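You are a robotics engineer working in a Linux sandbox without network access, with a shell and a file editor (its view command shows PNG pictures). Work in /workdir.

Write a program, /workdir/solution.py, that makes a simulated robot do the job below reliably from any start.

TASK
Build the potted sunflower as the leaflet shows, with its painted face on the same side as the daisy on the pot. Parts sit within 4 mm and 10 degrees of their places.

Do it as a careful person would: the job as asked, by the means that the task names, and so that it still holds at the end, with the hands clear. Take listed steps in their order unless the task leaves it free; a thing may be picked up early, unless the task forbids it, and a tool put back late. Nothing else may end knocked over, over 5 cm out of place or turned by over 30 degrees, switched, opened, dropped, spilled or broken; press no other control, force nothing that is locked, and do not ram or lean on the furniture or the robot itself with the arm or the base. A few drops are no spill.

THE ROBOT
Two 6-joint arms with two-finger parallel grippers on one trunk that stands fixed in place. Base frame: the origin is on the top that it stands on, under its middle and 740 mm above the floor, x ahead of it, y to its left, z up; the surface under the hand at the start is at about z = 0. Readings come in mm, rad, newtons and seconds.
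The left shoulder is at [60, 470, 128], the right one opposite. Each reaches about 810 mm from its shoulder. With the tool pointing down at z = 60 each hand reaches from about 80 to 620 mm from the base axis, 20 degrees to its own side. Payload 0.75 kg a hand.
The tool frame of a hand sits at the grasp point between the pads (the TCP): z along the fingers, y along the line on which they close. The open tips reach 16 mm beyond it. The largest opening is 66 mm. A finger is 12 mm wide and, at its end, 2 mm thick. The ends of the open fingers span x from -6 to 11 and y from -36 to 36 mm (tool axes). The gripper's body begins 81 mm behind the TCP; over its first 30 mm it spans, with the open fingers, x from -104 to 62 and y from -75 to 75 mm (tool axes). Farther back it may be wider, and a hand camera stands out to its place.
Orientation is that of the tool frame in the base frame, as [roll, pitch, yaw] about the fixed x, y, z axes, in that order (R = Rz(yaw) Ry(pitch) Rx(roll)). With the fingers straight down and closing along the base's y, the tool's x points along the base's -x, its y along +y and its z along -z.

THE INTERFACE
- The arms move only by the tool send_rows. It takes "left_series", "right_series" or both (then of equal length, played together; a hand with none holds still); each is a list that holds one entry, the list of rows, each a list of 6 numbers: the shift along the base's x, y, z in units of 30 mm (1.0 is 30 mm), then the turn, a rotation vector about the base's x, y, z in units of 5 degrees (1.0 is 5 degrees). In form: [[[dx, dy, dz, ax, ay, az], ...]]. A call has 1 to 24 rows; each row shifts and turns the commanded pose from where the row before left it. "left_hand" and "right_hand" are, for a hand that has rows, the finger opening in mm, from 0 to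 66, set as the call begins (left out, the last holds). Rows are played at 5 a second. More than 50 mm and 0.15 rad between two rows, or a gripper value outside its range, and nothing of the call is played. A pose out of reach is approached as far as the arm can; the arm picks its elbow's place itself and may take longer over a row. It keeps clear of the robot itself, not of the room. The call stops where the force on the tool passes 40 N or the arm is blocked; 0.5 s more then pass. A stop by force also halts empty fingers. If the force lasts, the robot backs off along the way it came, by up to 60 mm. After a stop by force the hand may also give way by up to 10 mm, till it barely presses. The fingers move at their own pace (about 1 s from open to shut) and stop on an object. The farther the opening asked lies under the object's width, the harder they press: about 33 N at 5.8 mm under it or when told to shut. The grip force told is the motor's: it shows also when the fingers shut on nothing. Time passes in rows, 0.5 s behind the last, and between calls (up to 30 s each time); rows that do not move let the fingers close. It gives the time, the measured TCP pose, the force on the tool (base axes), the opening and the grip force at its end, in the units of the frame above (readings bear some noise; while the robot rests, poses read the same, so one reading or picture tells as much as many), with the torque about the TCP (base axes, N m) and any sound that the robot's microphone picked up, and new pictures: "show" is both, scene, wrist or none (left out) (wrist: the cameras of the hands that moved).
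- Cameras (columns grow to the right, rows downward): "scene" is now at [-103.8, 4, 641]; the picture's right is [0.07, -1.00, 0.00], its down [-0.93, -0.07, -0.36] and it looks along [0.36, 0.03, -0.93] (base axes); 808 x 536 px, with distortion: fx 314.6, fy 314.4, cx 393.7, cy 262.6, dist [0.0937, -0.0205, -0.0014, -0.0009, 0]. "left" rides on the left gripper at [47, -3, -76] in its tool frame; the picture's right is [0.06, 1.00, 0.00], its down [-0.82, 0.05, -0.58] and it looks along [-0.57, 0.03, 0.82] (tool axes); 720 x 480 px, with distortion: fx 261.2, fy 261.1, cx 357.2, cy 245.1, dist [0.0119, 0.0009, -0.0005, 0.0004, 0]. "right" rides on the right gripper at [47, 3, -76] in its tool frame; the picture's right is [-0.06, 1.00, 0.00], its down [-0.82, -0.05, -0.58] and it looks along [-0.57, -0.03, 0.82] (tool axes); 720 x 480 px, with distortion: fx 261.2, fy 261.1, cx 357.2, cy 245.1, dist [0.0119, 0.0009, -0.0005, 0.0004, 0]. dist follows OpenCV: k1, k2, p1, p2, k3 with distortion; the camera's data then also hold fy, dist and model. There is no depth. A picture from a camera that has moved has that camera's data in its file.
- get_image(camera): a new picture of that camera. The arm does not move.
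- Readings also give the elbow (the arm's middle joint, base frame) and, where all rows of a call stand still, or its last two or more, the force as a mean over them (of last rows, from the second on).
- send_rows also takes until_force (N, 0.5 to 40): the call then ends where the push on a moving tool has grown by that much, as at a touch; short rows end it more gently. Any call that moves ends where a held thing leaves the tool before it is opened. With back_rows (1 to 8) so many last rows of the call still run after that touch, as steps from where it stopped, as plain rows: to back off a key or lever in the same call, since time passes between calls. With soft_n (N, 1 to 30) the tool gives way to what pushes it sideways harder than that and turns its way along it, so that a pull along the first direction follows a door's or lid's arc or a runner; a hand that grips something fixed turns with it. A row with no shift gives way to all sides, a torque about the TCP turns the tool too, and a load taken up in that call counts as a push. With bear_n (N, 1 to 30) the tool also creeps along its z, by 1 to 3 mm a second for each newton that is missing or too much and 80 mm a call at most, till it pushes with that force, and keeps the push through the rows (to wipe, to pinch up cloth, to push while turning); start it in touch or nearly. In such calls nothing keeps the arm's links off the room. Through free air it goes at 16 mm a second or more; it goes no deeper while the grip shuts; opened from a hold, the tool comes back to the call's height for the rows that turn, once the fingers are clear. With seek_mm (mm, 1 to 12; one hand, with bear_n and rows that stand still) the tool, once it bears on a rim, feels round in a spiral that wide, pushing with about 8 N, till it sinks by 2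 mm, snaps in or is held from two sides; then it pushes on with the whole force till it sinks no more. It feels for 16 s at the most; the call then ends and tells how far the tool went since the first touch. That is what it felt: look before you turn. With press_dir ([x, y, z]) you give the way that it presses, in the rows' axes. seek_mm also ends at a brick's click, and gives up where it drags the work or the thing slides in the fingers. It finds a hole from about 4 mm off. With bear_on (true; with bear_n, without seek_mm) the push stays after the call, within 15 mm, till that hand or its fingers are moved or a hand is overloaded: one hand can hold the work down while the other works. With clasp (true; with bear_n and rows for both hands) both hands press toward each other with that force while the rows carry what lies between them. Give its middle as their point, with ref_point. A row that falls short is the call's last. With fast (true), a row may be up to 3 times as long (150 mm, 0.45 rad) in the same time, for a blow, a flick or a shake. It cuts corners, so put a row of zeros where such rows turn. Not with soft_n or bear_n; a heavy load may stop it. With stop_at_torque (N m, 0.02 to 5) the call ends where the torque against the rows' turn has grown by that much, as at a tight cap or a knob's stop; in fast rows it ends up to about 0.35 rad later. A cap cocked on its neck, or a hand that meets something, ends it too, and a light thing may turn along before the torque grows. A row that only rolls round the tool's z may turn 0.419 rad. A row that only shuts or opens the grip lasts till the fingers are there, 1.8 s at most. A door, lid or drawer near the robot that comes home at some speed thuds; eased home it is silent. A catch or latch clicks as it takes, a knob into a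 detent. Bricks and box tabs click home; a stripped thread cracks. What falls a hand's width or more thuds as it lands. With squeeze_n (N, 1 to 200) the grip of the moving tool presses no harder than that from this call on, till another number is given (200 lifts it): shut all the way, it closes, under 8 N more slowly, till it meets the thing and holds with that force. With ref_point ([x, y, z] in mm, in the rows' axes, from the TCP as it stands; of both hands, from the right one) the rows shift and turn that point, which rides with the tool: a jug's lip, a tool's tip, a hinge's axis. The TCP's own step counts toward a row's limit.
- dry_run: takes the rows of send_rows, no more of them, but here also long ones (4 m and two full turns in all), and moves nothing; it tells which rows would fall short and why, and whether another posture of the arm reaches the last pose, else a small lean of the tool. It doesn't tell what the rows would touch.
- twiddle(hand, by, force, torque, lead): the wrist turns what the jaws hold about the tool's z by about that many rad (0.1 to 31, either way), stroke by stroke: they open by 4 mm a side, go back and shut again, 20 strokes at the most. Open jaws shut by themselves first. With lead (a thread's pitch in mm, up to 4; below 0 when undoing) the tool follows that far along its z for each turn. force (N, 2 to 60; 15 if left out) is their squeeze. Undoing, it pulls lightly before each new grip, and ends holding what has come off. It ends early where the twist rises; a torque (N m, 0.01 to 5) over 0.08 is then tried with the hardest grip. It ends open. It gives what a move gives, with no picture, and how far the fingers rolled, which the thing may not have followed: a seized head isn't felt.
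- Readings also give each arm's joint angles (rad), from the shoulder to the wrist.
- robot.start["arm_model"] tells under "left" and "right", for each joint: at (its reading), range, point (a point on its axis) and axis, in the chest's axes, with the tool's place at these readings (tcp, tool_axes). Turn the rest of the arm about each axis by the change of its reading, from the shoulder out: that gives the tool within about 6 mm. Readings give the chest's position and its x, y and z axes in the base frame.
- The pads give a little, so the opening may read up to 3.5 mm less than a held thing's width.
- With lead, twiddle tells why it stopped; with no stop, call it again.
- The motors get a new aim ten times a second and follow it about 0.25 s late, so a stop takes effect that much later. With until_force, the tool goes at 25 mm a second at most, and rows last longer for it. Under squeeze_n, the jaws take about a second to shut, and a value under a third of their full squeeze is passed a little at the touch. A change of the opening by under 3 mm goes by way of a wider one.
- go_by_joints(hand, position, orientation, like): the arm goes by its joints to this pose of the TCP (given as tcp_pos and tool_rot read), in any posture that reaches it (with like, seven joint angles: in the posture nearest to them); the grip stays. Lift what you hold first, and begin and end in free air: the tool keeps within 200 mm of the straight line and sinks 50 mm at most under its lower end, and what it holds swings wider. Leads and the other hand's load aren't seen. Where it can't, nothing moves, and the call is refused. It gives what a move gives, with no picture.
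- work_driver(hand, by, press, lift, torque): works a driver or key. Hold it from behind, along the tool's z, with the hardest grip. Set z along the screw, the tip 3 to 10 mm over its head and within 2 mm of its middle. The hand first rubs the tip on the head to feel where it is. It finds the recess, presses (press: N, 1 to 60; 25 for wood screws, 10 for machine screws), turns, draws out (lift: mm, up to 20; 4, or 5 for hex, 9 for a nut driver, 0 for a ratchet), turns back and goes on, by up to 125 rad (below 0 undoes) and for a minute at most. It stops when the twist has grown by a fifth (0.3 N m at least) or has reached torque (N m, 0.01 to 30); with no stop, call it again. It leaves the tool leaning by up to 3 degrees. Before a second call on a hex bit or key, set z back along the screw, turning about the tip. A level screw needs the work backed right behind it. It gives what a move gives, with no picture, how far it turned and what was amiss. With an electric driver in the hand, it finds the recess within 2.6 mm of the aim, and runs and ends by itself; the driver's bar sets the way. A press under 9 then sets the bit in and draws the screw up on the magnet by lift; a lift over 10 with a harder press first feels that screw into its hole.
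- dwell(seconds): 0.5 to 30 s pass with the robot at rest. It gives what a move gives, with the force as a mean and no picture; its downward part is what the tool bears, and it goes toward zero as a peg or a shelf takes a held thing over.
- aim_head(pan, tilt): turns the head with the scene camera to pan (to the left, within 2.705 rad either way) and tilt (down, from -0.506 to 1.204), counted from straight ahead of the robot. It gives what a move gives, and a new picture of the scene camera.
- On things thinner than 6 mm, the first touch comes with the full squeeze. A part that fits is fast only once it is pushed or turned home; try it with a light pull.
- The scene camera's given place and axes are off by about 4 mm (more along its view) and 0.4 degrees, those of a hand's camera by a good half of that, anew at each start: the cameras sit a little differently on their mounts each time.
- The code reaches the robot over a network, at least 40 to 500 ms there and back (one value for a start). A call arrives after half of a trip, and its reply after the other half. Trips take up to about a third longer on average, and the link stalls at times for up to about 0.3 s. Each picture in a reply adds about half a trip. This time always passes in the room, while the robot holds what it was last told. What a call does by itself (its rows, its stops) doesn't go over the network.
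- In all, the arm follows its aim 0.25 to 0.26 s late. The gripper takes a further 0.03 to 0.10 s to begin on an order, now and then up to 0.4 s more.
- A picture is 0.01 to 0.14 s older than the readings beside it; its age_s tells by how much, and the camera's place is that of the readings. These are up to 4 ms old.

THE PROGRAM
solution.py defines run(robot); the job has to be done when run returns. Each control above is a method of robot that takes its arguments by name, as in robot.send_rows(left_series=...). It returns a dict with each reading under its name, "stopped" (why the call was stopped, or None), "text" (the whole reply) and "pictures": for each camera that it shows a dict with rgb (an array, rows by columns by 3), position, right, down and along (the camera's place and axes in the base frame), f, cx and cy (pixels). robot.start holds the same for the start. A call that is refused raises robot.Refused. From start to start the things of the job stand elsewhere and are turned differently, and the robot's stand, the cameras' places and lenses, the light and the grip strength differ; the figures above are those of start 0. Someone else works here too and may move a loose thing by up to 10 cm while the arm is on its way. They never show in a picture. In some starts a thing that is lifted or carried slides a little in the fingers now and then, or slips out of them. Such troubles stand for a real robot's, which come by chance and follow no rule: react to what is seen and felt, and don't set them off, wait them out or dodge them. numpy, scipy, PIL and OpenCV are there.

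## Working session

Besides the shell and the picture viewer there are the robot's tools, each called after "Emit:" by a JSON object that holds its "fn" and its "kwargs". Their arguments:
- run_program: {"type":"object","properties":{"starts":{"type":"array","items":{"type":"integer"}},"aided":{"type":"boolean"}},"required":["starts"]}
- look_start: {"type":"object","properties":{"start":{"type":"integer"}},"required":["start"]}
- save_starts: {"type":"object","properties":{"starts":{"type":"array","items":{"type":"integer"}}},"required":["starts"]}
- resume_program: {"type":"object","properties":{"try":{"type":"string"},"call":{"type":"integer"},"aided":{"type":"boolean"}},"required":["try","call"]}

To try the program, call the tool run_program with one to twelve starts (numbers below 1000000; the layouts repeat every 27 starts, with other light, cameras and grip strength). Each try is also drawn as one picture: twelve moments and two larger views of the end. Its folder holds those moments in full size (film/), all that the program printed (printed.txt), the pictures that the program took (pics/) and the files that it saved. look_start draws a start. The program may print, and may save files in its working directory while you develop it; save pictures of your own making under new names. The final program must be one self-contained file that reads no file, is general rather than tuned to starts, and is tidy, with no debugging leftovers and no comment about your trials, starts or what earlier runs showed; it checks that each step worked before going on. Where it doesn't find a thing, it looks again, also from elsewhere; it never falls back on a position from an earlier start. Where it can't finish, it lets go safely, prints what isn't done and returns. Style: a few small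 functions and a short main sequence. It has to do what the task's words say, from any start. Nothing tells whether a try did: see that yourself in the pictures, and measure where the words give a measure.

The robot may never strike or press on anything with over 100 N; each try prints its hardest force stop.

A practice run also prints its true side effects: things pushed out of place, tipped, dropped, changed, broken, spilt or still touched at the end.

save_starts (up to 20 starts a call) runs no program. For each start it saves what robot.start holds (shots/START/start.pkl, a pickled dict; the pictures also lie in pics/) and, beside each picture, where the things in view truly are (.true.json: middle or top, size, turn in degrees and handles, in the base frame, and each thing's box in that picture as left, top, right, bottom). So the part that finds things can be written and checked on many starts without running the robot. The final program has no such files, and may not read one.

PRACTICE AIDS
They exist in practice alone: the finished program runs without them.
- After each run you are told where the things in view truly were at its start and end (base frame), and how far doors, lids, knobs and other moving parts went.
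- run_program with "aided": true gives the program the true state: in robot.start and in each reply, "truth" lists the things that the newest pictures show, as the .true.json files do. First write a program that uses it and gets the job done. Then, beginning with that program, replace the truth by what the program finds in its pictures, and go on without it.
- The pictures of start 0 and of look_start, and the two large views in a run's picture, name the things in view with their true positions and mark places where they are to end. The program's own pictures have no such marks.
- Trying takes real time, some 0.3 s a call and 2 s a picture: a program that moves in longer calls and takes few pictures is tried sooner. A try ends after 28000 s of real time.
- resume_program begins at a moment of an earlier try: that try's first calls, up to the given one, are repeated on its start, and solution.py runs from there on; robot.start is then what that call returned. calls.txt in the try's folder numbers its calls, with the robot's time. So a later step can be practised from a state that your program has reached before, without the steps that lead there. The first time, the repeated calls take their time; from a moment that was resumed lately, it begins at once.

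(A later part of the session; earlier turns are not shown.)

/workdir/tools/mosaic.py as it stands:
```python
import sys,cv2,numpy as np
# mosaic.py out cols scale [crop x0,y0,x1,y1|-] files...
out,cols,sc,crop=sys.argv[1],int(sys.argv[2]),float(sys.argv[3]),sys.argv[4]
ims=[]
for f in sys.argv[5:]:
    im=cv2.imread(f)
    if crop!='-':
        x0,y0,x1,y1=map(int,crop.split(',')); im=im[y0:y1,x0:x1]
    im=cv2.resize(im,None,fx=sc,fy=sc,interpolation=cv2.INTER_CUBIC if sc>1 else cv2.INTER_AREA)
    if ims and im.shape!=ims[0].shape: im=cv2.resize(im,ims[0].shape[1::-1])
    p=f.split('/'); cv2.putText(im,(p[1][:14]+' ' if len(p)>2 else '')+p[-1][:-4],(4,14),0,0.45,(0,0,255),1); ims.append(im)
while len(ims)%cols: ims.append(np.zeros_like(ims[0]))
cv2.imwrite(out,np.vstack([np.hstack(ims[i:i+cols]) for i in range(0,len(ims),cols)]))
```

View /workdir/runs/036_start311/film.png

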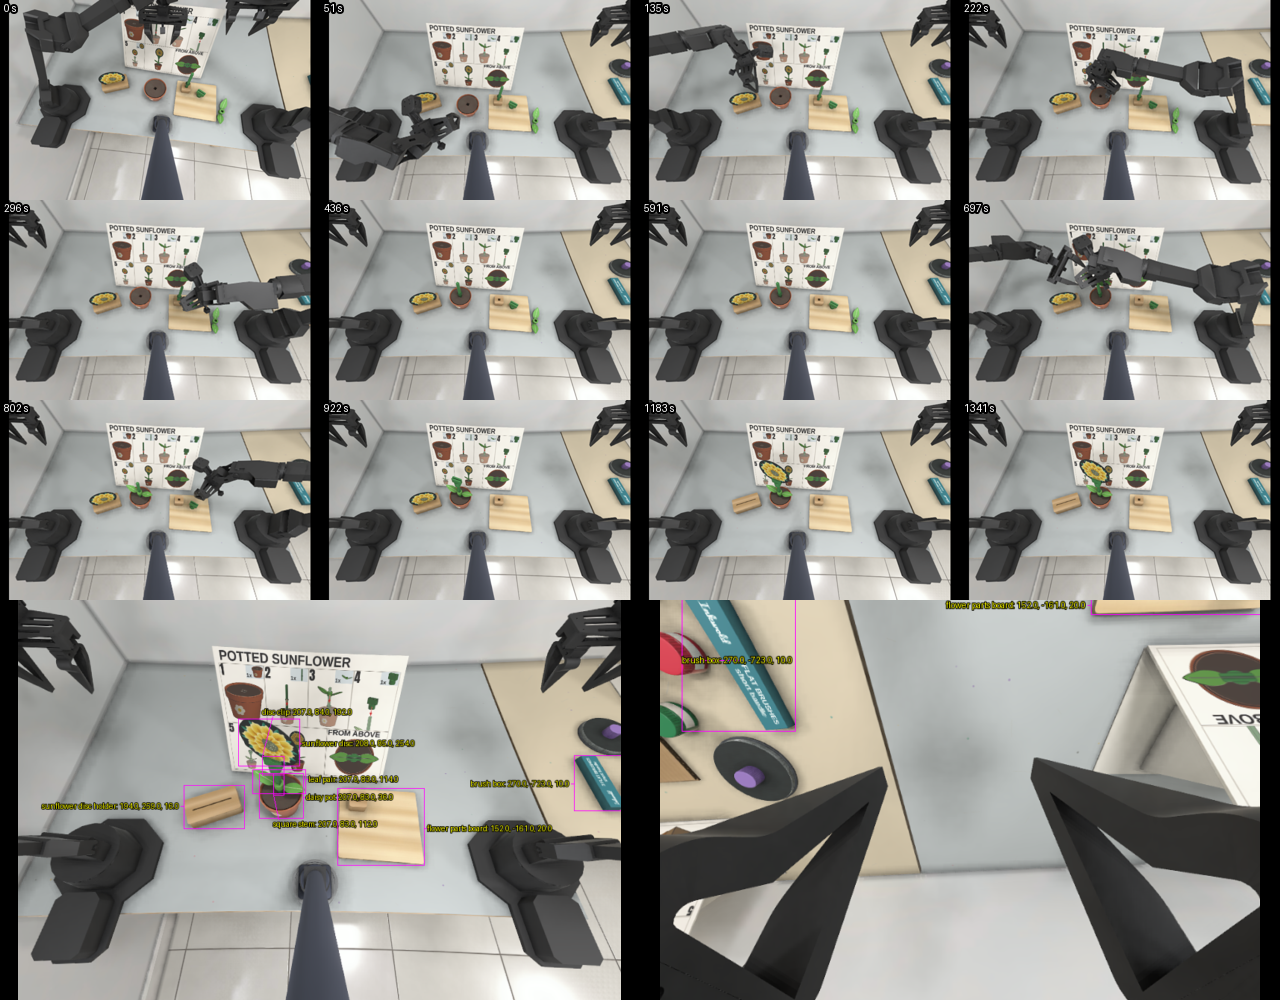

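View /workdir/runs/036_start304/film.png

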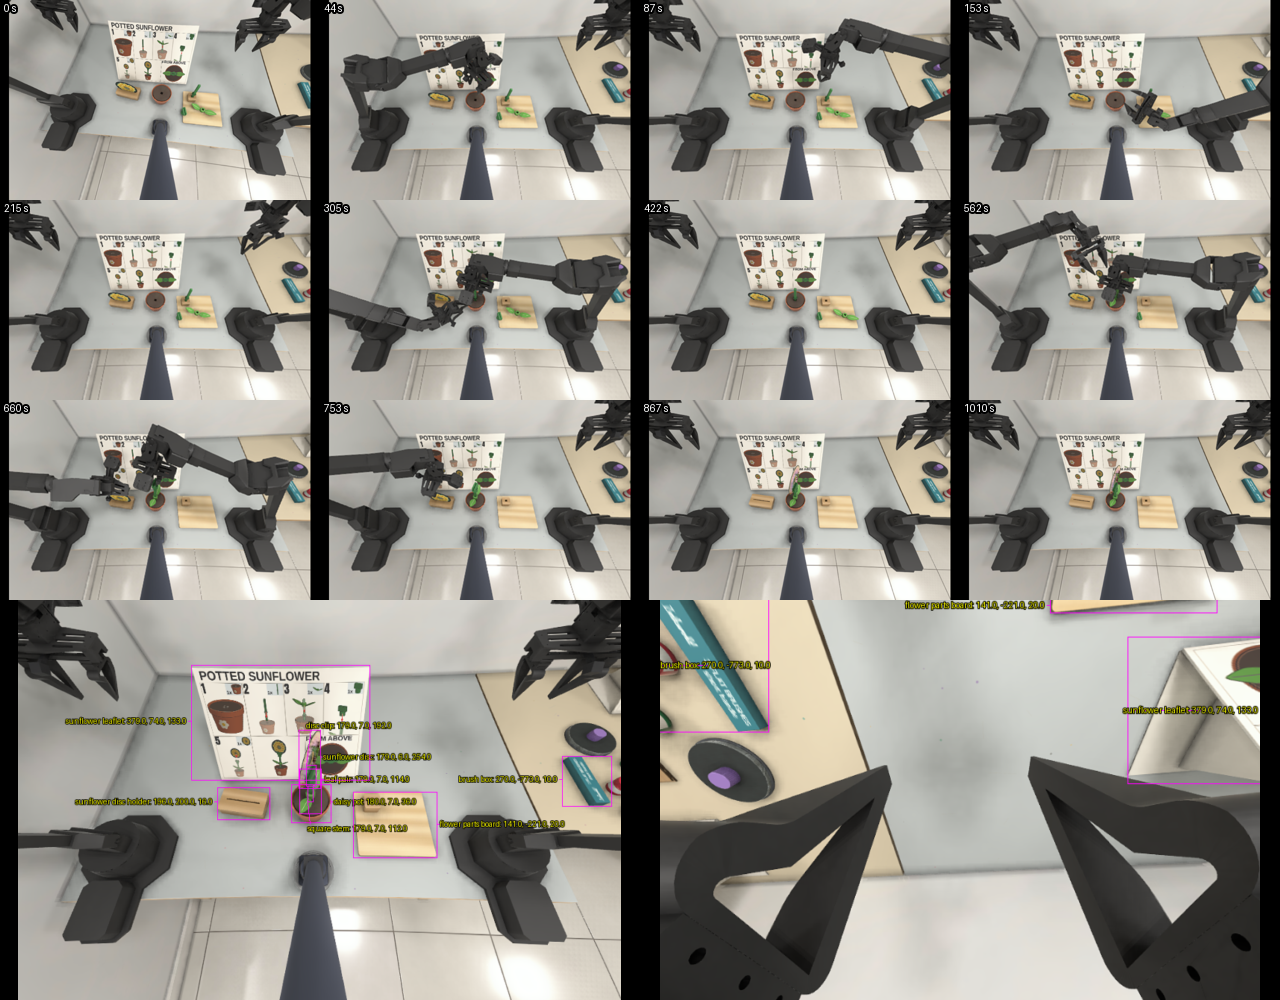

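```bash
cd /workdir && P=runs/036_start311/pics; Q=runs/036_start304/pics; python3 tools/mosaic.py tmp/m.png 3 0.7 - $P/233_right.png $P/259_right.png $P/287_right.png $Q/198_right.png $Q/212_right.png $Q/237_right.png; cat $P/233_right.json; echo; cat $P/259_right.json; echo; cat $P/287_right.json; echo; cat $Q/212_right.json; echo; awk '$2>436 && $2<680 {printf "%s:%s:%s ",$1,$2,substr($4,1,1)}' runs/036_start311/calls.txt; for d in runs/023_start39 runs/028_start58; do echo; echo == $d; grep -B7 -m1 "met something" $d/log.txt | cut -c1-220; done
```

```text
{"position": [176.4, -300.3, 99.2], "right": [-0.3031, -0.9529, 0.0118], "down": [-0.45, 0.1541, 0.8796], "along": [-0.84, 0.2613, -0.4755], "f": 261.2, "cx": 357.2, "cy": 245.1, "fy": 261.1, "dist": [0.0119, 0.0009, -0.0005, 0.0004, 0], "model": "radial", "age_s": 0.048}
{"position": [37.2, -260.2, 110.7], "right": [0.3069, 0.9517, 0.0003], "down": [0.557, -0.1798, 0.8108], "along": [0.7717, -0.2487, -0.5853], "f": 261.2, "cx": 357.2, "cy": 245.1, "fy": 261.1, "dist": [0.0119, 0.0009, -0.0005, 0.0004, 0], "model": "radial", "age_s": 0.051}
{"position": [51.0, -225.2, 103.4], "right": [0.7467, 0.6649, -0.0161], "down": [0.3458, -0.3674, 0.8633], "along": [0.5682, -0.6503, -0.5043], "f": 261.2, "cx": 357.2, "cy": 245.1, "fy": 261.1, "dist": [0.0119, 0.0009, -0.0005, 0.0004, 0], "model": "radial", "age_s": 0.032}
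{"position": [112.6, -258.8, 287.3], "right": [-0.9941, 0.106, 0.0223], "down": [0.0926, 0.7241, 0.6835], "along": [0.0563, 0.6815, -0.7297], "f": 261.2, "cx": 357.2, "cy": 245.1, "fy": 261.1, "dist": [0.0119, 0.0009, -0.0005, 0.0004, 0], "model": "radial", "age_s": 0.054}
181:436.1:a 182:437.8:a 183:444.8:s 184:446.1:s 185:447.1:s 186:453.2:s 187:454.9:s 188:457.1:s 189:458.1:s 190:460.6:s 191:462.1:s 192:463.2:s 193:470.6:s 194:472.5:s 195:494.7:s 196:496.4:s 197:497.4:s 198:500.3:s 199:501.4:s 200:502.5:s 201:503.6:s 202:504.7:s 203:507.0:s 204:512.2:s 205:514.0:s 206:515.3:a 207:516.9:a 208:524.1:s 209:525.5:s 210:526.6:s 211:529.6:s 212:531.3:s 213:532.3:s 214:538.5:s 215:539.6:s 216:541.1:s 217:542.1:s 218:549.1:s 219:550.9:s 220:571.8:s 221:573.0:s 222:574.1:s 223:577.0:s 224:578.0:s 225:579.1:s 226:580.1:s 227:581.2:s 228:582.3:s 229:584.7:s 230:587.9:s 231:589.4:s 232:590.8:a 233:592.3:a 234:601.9:s 235:603.8:s 236:604.9:s 237:610.9:s 238:613.5:s 239:615.6:s 240:616.6:s 241:619.2:s 242:620.7:s 243:621.7:s 244:627.0:s 245:628.3:s 246:646.5:s 247:647.8:s 248:648.8:s 249:651.7:s 250:652.9:s 251:654.0:s 252:655.0:s 253:656.0:s 254:658.3:s 255:659.4:s 256:660.5:s 257:661.5:s 258:662.5:s 259:663.6:s 260:664.7:s 261:669.0:s 262:670.6:s 263:676.8:s 264:677.8:s 265:679.3:s 
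== runs/023_start39
[313 663s] choose_grasp ['clip'] 1.3s right width 15.5 back 0 worth 3 lean 45
[316 670s]   settle right (2, 5) -> None 1 calls, miss [ 0.1 -0.1 -0.  -0.1 -0.6 -0.5] w 66.0
[317 671s] fit pick ['clip'] 83/103 [ 0.3 -0.2  0.5 -0.9  0.2 -0.7]
[321 676s]    TRUTH disc clip [147.0, -103.0, 29.0] 151.0 90 -> [147.0, -103.0, 29.0] 118.0 90
[322 677s]    TRUTH disc clip [147.0, -103.0, 29.0] 118.0 90 -> [147.0, -100.0, 29.0] 84.0 90
[322 677s]    LAG right [ 2.8 -0.3 -0.8  0.9 -2.6 26.5] [ 91.3  29.3 207.3  92.5 106.8  90.1]
[322 677s]   glide right (12,) -> False 4 calls, miss [ 1.3  0.1  0.1  0.7  2.3 10.6] w 30.0
[322 677s] !! pick Trouble('the fingers met something above the clip')

== runs/028_start58
[513 1135s] fit best_fit ['clip', 'clip'] 104/105 90/93 101/108 [-0. -0. 30. -0.  0. -0.]
[513 1135s] fit best_fit ['clip', 'clip'] 66/108 48/104 49/100 [  0.7  -0.6 -51.4  -1.5  -1.   -1.1]
[513 1135s] locate ['clip'] 3.5s  clip[3.6 2.7 1.1]y163.4t89.2/88
[516 1147s] choose_grasp ['clip'] 6.4s right width 25.8 back 3 worth 1.5 lean 65
[519 1162s]   settle right (2, 5) -> None 1 calls, miss [-0.3  0.   0.3 -1.  -0.8 -0.2] w 65.6
[520 1163s] fit pick ['clip'] 172/176 [-0.2 -0.5 -0.7 -0.1 -0.6  0.7]
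[524 1169s]   glide right (12,) -> False 3 calls, miss [-0.1  0.2 -0.4 -1.3 -2.7  3.2] w 42.1
[524 1169s] !! pick Trouble('the fingers met something above the clip')
```

View /workdir/tmp/m.png

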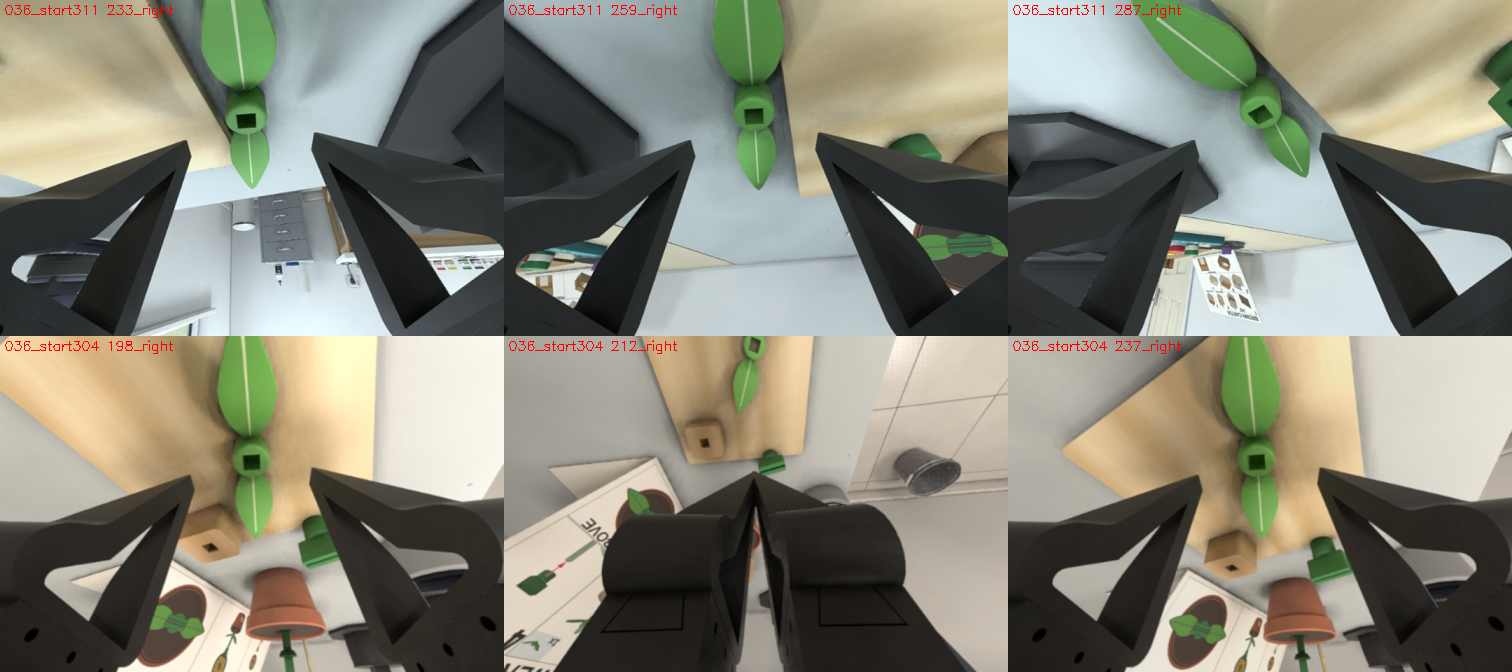

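Emit:
{"fn": "run_program", "kwargs": {"starts": [312,313,314,315,316,317,318,319,320,321,322,323], "aided": false}}

```text
start 312: the program ran to its end; ended at 755 s after 407 calls; force stops 0; side effects: none; picture: runs/037_start312/film.png
truly, at the start (base frame, mm): daisy pot middle [152.0, 24.0, 36.0], turned 168.0 degrees; square stem middle [194.0, -111.0, 86.0], turned -93.0 degrees; leaf pair middle [208.0, -304.0, 16.0], turned 4.0 degrees; disc clip middle [93.0, -214.0, 30.0], turned -166.0 degrees; sunflower disc middle [209.0, 224.0, 70.0], turned -82.0 degrees; sunflower leaflet middle [385.0, 96.0, 133.0], turned -90.0 degrees; sunflower disc holder middle [211.0, 225.0, 16.0], turned -82.0 degrees; flower parts board middle [141.0, -163.0, 20.0], turned -93.0 degrees
truly, at the end (base frame, mm): daisy pot middle [152.0, 24.0, 36.0], turned 168.0 degrees; square stem middle [152.0, 24.0, 112.0], turned 79.0 degrees; leaf pair middle [152.0, 25.0, 114.0], turned 169.0 degrees; disc clip middle [151.0, 25.0, 191.0], turned -10.0 degrees; sunflower disc middle [150.0, 26.0, 254.0], turned 170.0 degrees; sunflower disc holder middle [210.0, 225.0, 16.0], turned -82.0 degrees; brush box middle [270.0, -723.0, 10.0], turned 1.0 degrees; sunflower leaflet middle [385.0, 96.0, 133.0], turned -90.0 degrees; flower parts board middle [140.0, -166.0, 20.0], turned -93.0 degrees
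the sunflower is built

start 313: the program ran to its end; ended at 978 s after 501 calls; force stops 0; side effects: none; picture: runs/037_start313/film.png
truly, at the start (base frame, mm): daisy pot middle [169.0, 51.0, 36.0], turned -147.0 degrees; square stem middle [209.0, -120.0, 86.0], turned -89.0 degrees; leaf pair middle [24.0, -224.0, 16.0], turned -65.0 degrees; disc clip middle [183.0, -180.0, 30.0], turned 36.0 degrees; sunflower disc middle [164.0, 226.0, 70.0], turned -124.0 degrees; sunflower leaflet middle [384.0, 17.0, 133.0], turned -90.0 degrees; flower parts board middle [159.0, -175.0, 20.0], turned -89.0 degrees; sunflower disc holder middle [166.0, 225.0, 16.0], turned -124.0 degrees
truly, at the end (base frame, mm): daisy pot middle [169.0, 51.0, 36.0], turned -147.0 degrees; square stem middle [169.0, 51.0, 112.0], turned -147.0 degrees; leaf pair middle [169.0, 51.0, 114.0], turned -147.0 degrees; disc clip middle [169.0, 52.0, 192.0], turned -146.0 degrees; sunflower disc middle [168.0, 52.0, 254.0], turned -146.0 degrees; sunflower disc holder middle [165.0, 227.0, 16.0], turned -123.0 degrees; brush box middle [270.0, -723.0, 10.0], turned 1.0 degrees; flower parts board middle [158.0, -177.0, 20.0], turned -89.0 degrees
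the disc does not sit right
the sunflower is built

start 314: the program ran to its end; ended at 927 s after 449 calls; force stops 0; side effects: none; picture: runs/037_start314/film.png
truly, at the start (base frame, mm): daisy pot middle [124.0, -6.0, 36.0], turned -85.0 degrees; square stem middle [130.0, -155.0, 86.0], turned -96.0 degrees; leaf pair middle [158.0, -345.0, 16.0], turned -14.0 degrees; disc clip middle [93.0, -205.0, 30.0], turned 55.0 degrees; sunflower disc middle [111.0, 247.0, 70.0], turned -111.0 degrees; flower parts board middle [75.0, -204.0, 20.0], turned -96.0 degrees; sunflower disc holder middle [114.0, 246.0, 16.0], turned -111.0 degrees; brush box middle [220.0, -773.0, 10.0], turned 1.0 degrees
truly, at the end (base frame, mm): daisy pot middle [124.0, -6.0, 36.0], turned -85.0 degrees; square stem middle [125.0, -6.0, 112.0], turned 5.0 degrees; leaf pair middle [125.0, -7.0, 114.0], turned -85.0 degrees; disc clip middle [125.0, -6.0, 191.0], turned 95.0 degrees; sunflower disc middle [127.0, -4.0, 254.0], turned -85.0 degrees; sunflower disc holder middle [115.0, 246.0, 16.0], turned -111.0 degrees; flower parts board middle [74.0, -207.0, 20.0], turned -96.0 degrees; brush box middle [220.0, -773.0, 10.0], turned 1.0 degrees
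the disc does not sit right
the sunflower is built

start 315: the program ran to its end; ended at 756 s after 388 calls; force stops 0; side effects: none; picture: runs/037_start315/film.png
truly, at the start (base frame, mm): daisy pot middle [177.0, 40.0, 36.0], turned -116.0 degrees; square stem middle [198.0, -115.0, 86.0], turned -90.0 degrees; leaf pair middle [37.0, -164.0, 19.0], turned 32.0 degrees; disc clip middle [205.0, -187.0, 30.0], turned 39.0 degrees; sunflower disc middle [126.0, 240.0, 70.0], turned -73.0 degrees; sunflower leaflet middle [384.0, 48.0, 133.0], turned -90.0 degrees; flower parts board middle [148.0, -170.0, 20.0], turned -90.0 degrees; sunflower disc holder middle [128.0, 241.0, 16.0], turned -73.0 degrees
truly, at the end (base frame, mm): daisy pot middle [177.0, 40.0, 36.0], turned -116.0 degrees; square stem middle [177.0, 40.0, 112.0], turned -26.0 degrees; leaf pair middle [177.0, 40.0, 114.0], turned -116.0 degrees; disc clip middle [177.0, 40.0, 192.0], turned -117.0 degrees; sunflower disc middle [177.0, 41.0, 254.0], turned -117.0 degrees; sunflower disc holder middle [128.0, 241.0, 16.0], turned -73.0 degrees; brush box middle [270.0, -723.0, 10.0], turned 1.0 degrees; flower parts board middle [147.0, -174.0, 20.0], turned -90.0 degrees; sunflower leaflet middle [384.0, 48.0, 133.0], turned -90.0 degrees
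the sunflower is built

start 316: the program ran to its end; ended at 778 s after 408 calls; force stops 0; side effects: none; picture: runs/037_start316/film.png
truly, at the start (base frame, mm): daisy pot middle [170.0, 45.0, 36.0], turned -65.0 degrees; square stem middle [203.0, -111.0, 86.0], turned -94.0 degrees; leaf pair middle [98.0, -189.0, 25.0], turned 161.0 degrees; disc clip middle [211.0, -167.0, 30.0], turned 179.0 degrees; sunflower disc middle [121.0, 261.0, 70.0], turned -97.0 degrees; sunflower leaflet middle [385.0, -3.0, 133.0], turned -87.0 degrees; flower parts board middle [149.0, -163.0, 20.0], turned -94.0 degrees; sunflower disc holder middle [123.0, 261.0, 16.0], turned -97.0 degrees
truly, at the end (base frame, mm): daisy pot middle [170.0, 45.0, 36.0], turned -65.0 degrees; square stem middle [170.0, 45.0, 112.0], turned 24.0 degrees; leaf pair middle [170.0, 45.0, 114.0], turned -64.0 degrees; disc clip middle [169.0, 45.0, 192.0], turned -65.0 degrees; sunflower disc middle [169.0, 46.0, 254.0], turned -65.0 degrees; sunflower disc holder middle [123.0, 261.0, 16.0], turned -97.0 degrees; brush box middle [270.0, -723.0, 10.0], turned 1.0 degrees; flower parts board middle [149.0, -166.0, 20.0], turned -94.0 degrees
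the sunflower is built

start 317: the program ran to its end; ended at 1001 s after 508 calls; force stops 0; side effects: none; picture: runs/037_start317/film.png
truly, at the start (base frame, mm): daisy pot middle [145.0, 10.0, 36.0], turned -97.0 degrees; square stem middle [198.0, -115.0, 86.0], turned -90.0 degrees; leaf pair middle [86.0, -212.0, 25.0], turned 103.0 degrees; disc clip middle [169.0, -295.0, 21.0], turned 112.0 degrees; sunflower disc middle [208.0, 218.0, 70.0], turned -83.0 degrees; flower parts board middle [148.0, -170.0, 20.0], turned -90.0 degrees; sunflower disc holder middle [210.0, 218.0, 16.0], turned -83.0 degrees; sunflower leaflet middle [387.0, 58.0, 133.0], turned -92.0 degrees
truly, at the end (base frame, mm): daisy pot middle [205.0, -1.0, 36.0], turned -94.0 degrees; square stem middle [205.0, -1.0, 112.0], turned -4.0 degrees; leaf pair middle [205.0, -1.0, 114.0], turned 87.0 degrees; disc clip middle [205.0, -1.0, 192.0], turned -92.0 degrees; sunflower disc middle [204.0, -2.0, 254.0], turned -92.0 degrees; sunflower disc holder middle [206.0, 219.0, 16.0], turned -83.0 degrees; brush box middle [270.0, -723.0, 10.0], turned 1.0 degrees; flower parts board middle [146.0, -173.0, 20.0], turned -90.0 degrees; sunflower leaflet middle [387.0, 58.0, 133.0], turned -92.0 degrees
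the pot is not where it was seen
stopped in row 10 (right hand): the held thing left the tool; the commanded pose is now the measured one
the sunflower is built

start 318: the program ran to its end; ended at 769 s after 421 calls; force stops 0; side effects: none; picture: runs/037_start318/film.png
truly, at the start (base frame, mm): daisy pot middle [177.0, -24.0, 36.0], turned 77.0 degrees; square stem middle [198.0, -165.0, 86.0], turned -90.0 degrees; leaf pair middle [80.0, -185.0, 25.0], turned -15.0 degrees; disc clip middle [298.0, -318.0, 21.0], turned 5.0 degrees; sunflower disc middle [185.0, 190.0, 70.0], turned -111.0 degrees; flower parts board middle [148.0, -220.0, 20.0], turned -90.0 degrees; sunflower disc holder middle [188.0, 189.0, 16.0], turned -111.0 degrees
truly, at the end (base frame, mm): daisy pot middle [177.0, -24.0, 36.0], turned 77.0 degrees; square stem middle [178.0, -24.0, 112.0], turned -13.0 degrees; leaf pair middle [177.0, -23.0, 114.0], turned 78.0 degrees; disc clip middle [177.0, -24.0, 192.0], turned 77.0 degrees; sunflower disc middle [178.0, -22.0, 254.0], turned 77.0 degrees; sunflower disc holder middle [186.0, 191.0, 16.0], turned -111.0 degrees; flower parts board middle [147.0, -223.0, 20.0], turned -90.0 degrees; sunflower leaflet middle [367.0, 72.0, 133.0], turned -92.0 degrees; brush box middle [270.0, -773.0, 10.0], turned 1.0 degrees
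the sunflower is built

start 319: the program ran to its end; ended at 803 s after 417 calls; force stops 0; side effects: none; picture: runs/037_start319/film.png
truly, at the start (base frame, mm): daisy pot middle [127.0, 35.0, 36.0], turned -168.0 degrees; square stem middle [169.0, -114.0, 86.0], turned -80.0 degrees; leaf pair middle [109.0, -280.0, 25.0], turned -41.0 degrees; disc clip middle [295.0, -220.0, 21.0], turned 139.0 degrees; sunflower disc middle [192.0, 293.0, 70.0], turned -92.0 degrees; sunflower leaflet middle [386.0, 114.0, 133.0], turned -87.0 degrees; flower parts board middle [129.0, -177.0, 20.0], turned -80.0 degrees; sunflower disc holder middle [195.0, 293.0, 16.0], turned -92.0 degrees
truly, at the end (base frame, mm): daisy pot middle [127.0, 35.0, 36.0], turned -168.0 degrees; square stem middle [127.0, 35.0, 112.0], turned 101.0 degrees; leaf pair middle [127.0, 34.0, 114.0], turned 11.0 degrees; disc clip middle [127.0, 35.0, 192.0], turned 12.0 degrees; sunflower disc middle [129.0, 33.0, 254.0], turned -168.0 degrees; sunflower disc holder middle [191.0, 295.0, 16.0], turned -92.0 degrees; sunflower leaflet middle [386.0, 114.0, 133.0], turned -87.0 degrees; brush box middle [270.0, -723.0, 10.0], turned 1.0 degrees; flower parts board middle [128.0, -180.0, 20.0], turned -80.0 degrees
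the sunflower is built

start 320: the program ran to its end; ended at 736 s after 411 calls; force stops 0; side effects: none; picture: runs/037_start320/film.png
truly, at the start (base frame, mm): daisy pot middle [158.0, 39.0, 36.0], turned 118.0 degrees; square stem middle [198.0, -115.0, 86.0], turned -90.0 degrees; leaf pair middle [170.0, -299.0, 16.0], turned -4.0 degrees; disc clip middle [-4.0, -147.0, 21.0], turned -128.0 degrees; sunflower disc middle [160.0, 249.0, 70.0], turned -69.0 degrees; sunflower leaflet middle [383.0, 89.0, 133.0], turned -84.0 degrees; sunflower disc holder middle [163.0, 250.0, 16.0], turned -69.0 degrees; flower parts board middle [148.0, -170.0, 20.0], turned -90.0 degrees
truly, at the end (base frame, mm): daisy pot middle [158.0, 39.0, 36.0], turned 118.0 degrees; square stem middle [158.0, 39.0, 112.0], turned -153.0 degrees; leaf pair middle [157.0, 40.0, 114.0], turned -63.0 degrees; disc clip middle [157.0, 40.0, 191.0], turned 117.0 degrees; sunflower disc middle [155.0, 40.0, 254.0], turned 117.0 degrees; sunflower disc holder middle [164.0, 256.0, 16.0], turned -69.0 degrees; brush box middle [270.0, -723.0, 10.0], turned 1.0 degrees; sunflower leaflet middle [383.0, 89.0, 133.0], turned -84.0 degrees; flower parts board middle [147.0, -172.0, 20.0], turned -90.0 degrees
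the sunflower is built

start 321: the program ran to its end; ended at 780 s after 412 calls; force stops 0; side effects: none; picture: runs/037_start321/film.png
truly, at the start (base frame, mm): daisy pot middle [122.0, 62.0, 36.0], turned -90.0 degrees; square stem middle [205.0, -123.0, 86.0], turned -89.0 degrees; leaf pair middle [105.0, -254.0, 25.0], turned 148.0 degrees; disc clip middle [228.0, -212.0, 30.0], turned 159.0 degrees; sunflower disc middle [203.0, 243.0, 70.0], turned -105.0 degrees; sunflower leaflet middle [391.0, 40.0, 133.0], turned -84.0 degrees; sunflower disc holder middle [206.0, 243.0, 16.0], turned -105.0 degrees; flower parts board middle [156.0, -179.0, 20.0], turned -89.0 degrees
truly, at the end (base frame, mm): daisy pot middle [122.0, 62.0, 36.0], turned -90.0 degrees; square stem middle [122.0, 62.0, 112.0], turned 0.0 degrees; leaf pair middle [123.0, 62.0, 114.0], turned -90.0 degrees; disc clip middle [123.0, 62.0, 192.0], turned -90.0 degrees; sunflower disc middle [123.0, 63.0, 254.0], turned -90.0 degrees; sunflower disc holder middle [203.0, 244.0, 16.0], turned -104.0 degrees; brush box middle [270.0, -723.0, 10.0], turned 1.0 degrees; flower parts board middle [155.0, -182.0, 20.0], turned -89.0 degrees
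the sunflower is built

start 322: the program ran to its end; ended at 858 s after 416 calls; force stops 0; side effects: none; picture: runs/037_start322/film.png
truly, at the start (base frame, mm): daisy pot middle [187.0, 35.0, 36.0], turned -99.0 degrees; square stem middle [195.0, -123.0, 86.0], turned -93.0 degrees; leaf pair middle [56.0, -136.0, 25.0], turned 179.0 degrees; disc clip middle [156.0, -309.0, 19.0], turned 92.0 degrees; sunflower disc middle [198.0, 291.0, 70.0], turned -57.0 degrees; sunflower leaflet middle [386.0, 43.0, 133.0], turned -88.0 degrees; flower parts board middle [142.0, -175.0, 20.0], turned -93.0 degrees; sunflower disc holder middle [200.0, 292.0, 16.0], turned -57.0 degrees
truly, at the end (base frame, mm): daisy pot middle [187.0, 35.0, 36.0], turned -99.0 degrees; square stem middle [187.0, 35.0, 112.0], turned 171.0 degrees; leaf pair middle [187.0, 35.0, 114.0], turned 82.0 degrees; disc clip middle [187.0, 36.0, 191.0], turned -99.0 degrees; sunflower disc middle [186.0, 37.0, 254.0], turned -100.0 degrees; sunflower disc holder middle [200.0, 292.0, 16.0], turned -57.0 degrees; brush box middle [270.0, -723.0, 10.0], turned 1.0 degrees; flower parts board middle [141.0, -177.0, 20.0], turned -93.0 degrees
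the sunflower is built

start 323: the program ran to its end; ended at 867 s after 427 calls; force stops 0; side effects: none; picture: runs/037_start323/film.png
truly, at the start (base frame, mm): daisy pot middle [180.0, 65.0, 36.0], turned -103.0 degrees; square stem middle [198.0, -115.0, 86.0], turned -90.0 degrees; leaf pair middle [25.0, -220.0, 16.0], turned 31.0 degrees; disc clip middle [156.0, -291.0, 21.0], turned 13.0 degrees; sunflower disc middle [123.0, 290.0, 70.0], turned -115.0 degrees; sunflower leaflet middle [383.0, 76.0, 133.0], turned -89.0 degrees; flower parts board middle [148.0, -170.0, 20.0], turned -90.0 degrees; sunflower disc holder middle [125.0, 289.0, 16.0], turned -115.0 degrees
truly, at the end (base frame, mm): daisy pot middle [180.0, 65.0, 36.0], turned -103.0 degrees; square stem middle [180.0, 65.0, 112.0], turned -13.0 degrees; leaf pair middle [180.0, 65.0, 114.0], turned 77.0 degrees; disc clip middle [180.0, 65.0, 192.0], turned -105.0 degrees; sunflower disc middle [179.0, 65.0, 254.0], turned -105.0 degrees; sunflower disc holder middle [124.0, 289.0, 16.0], turned -115.0 degrees; brush box middle [270.0, -723.0, 10.0], turned 1.0 degrees; flower parts board middle [147.0, -173.0, 20.0], turned -90.0 degrees; sunflower leaflet middle [383.0, 76.0, 133.0], turned -89.0 degrees
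the sunflower is built
```

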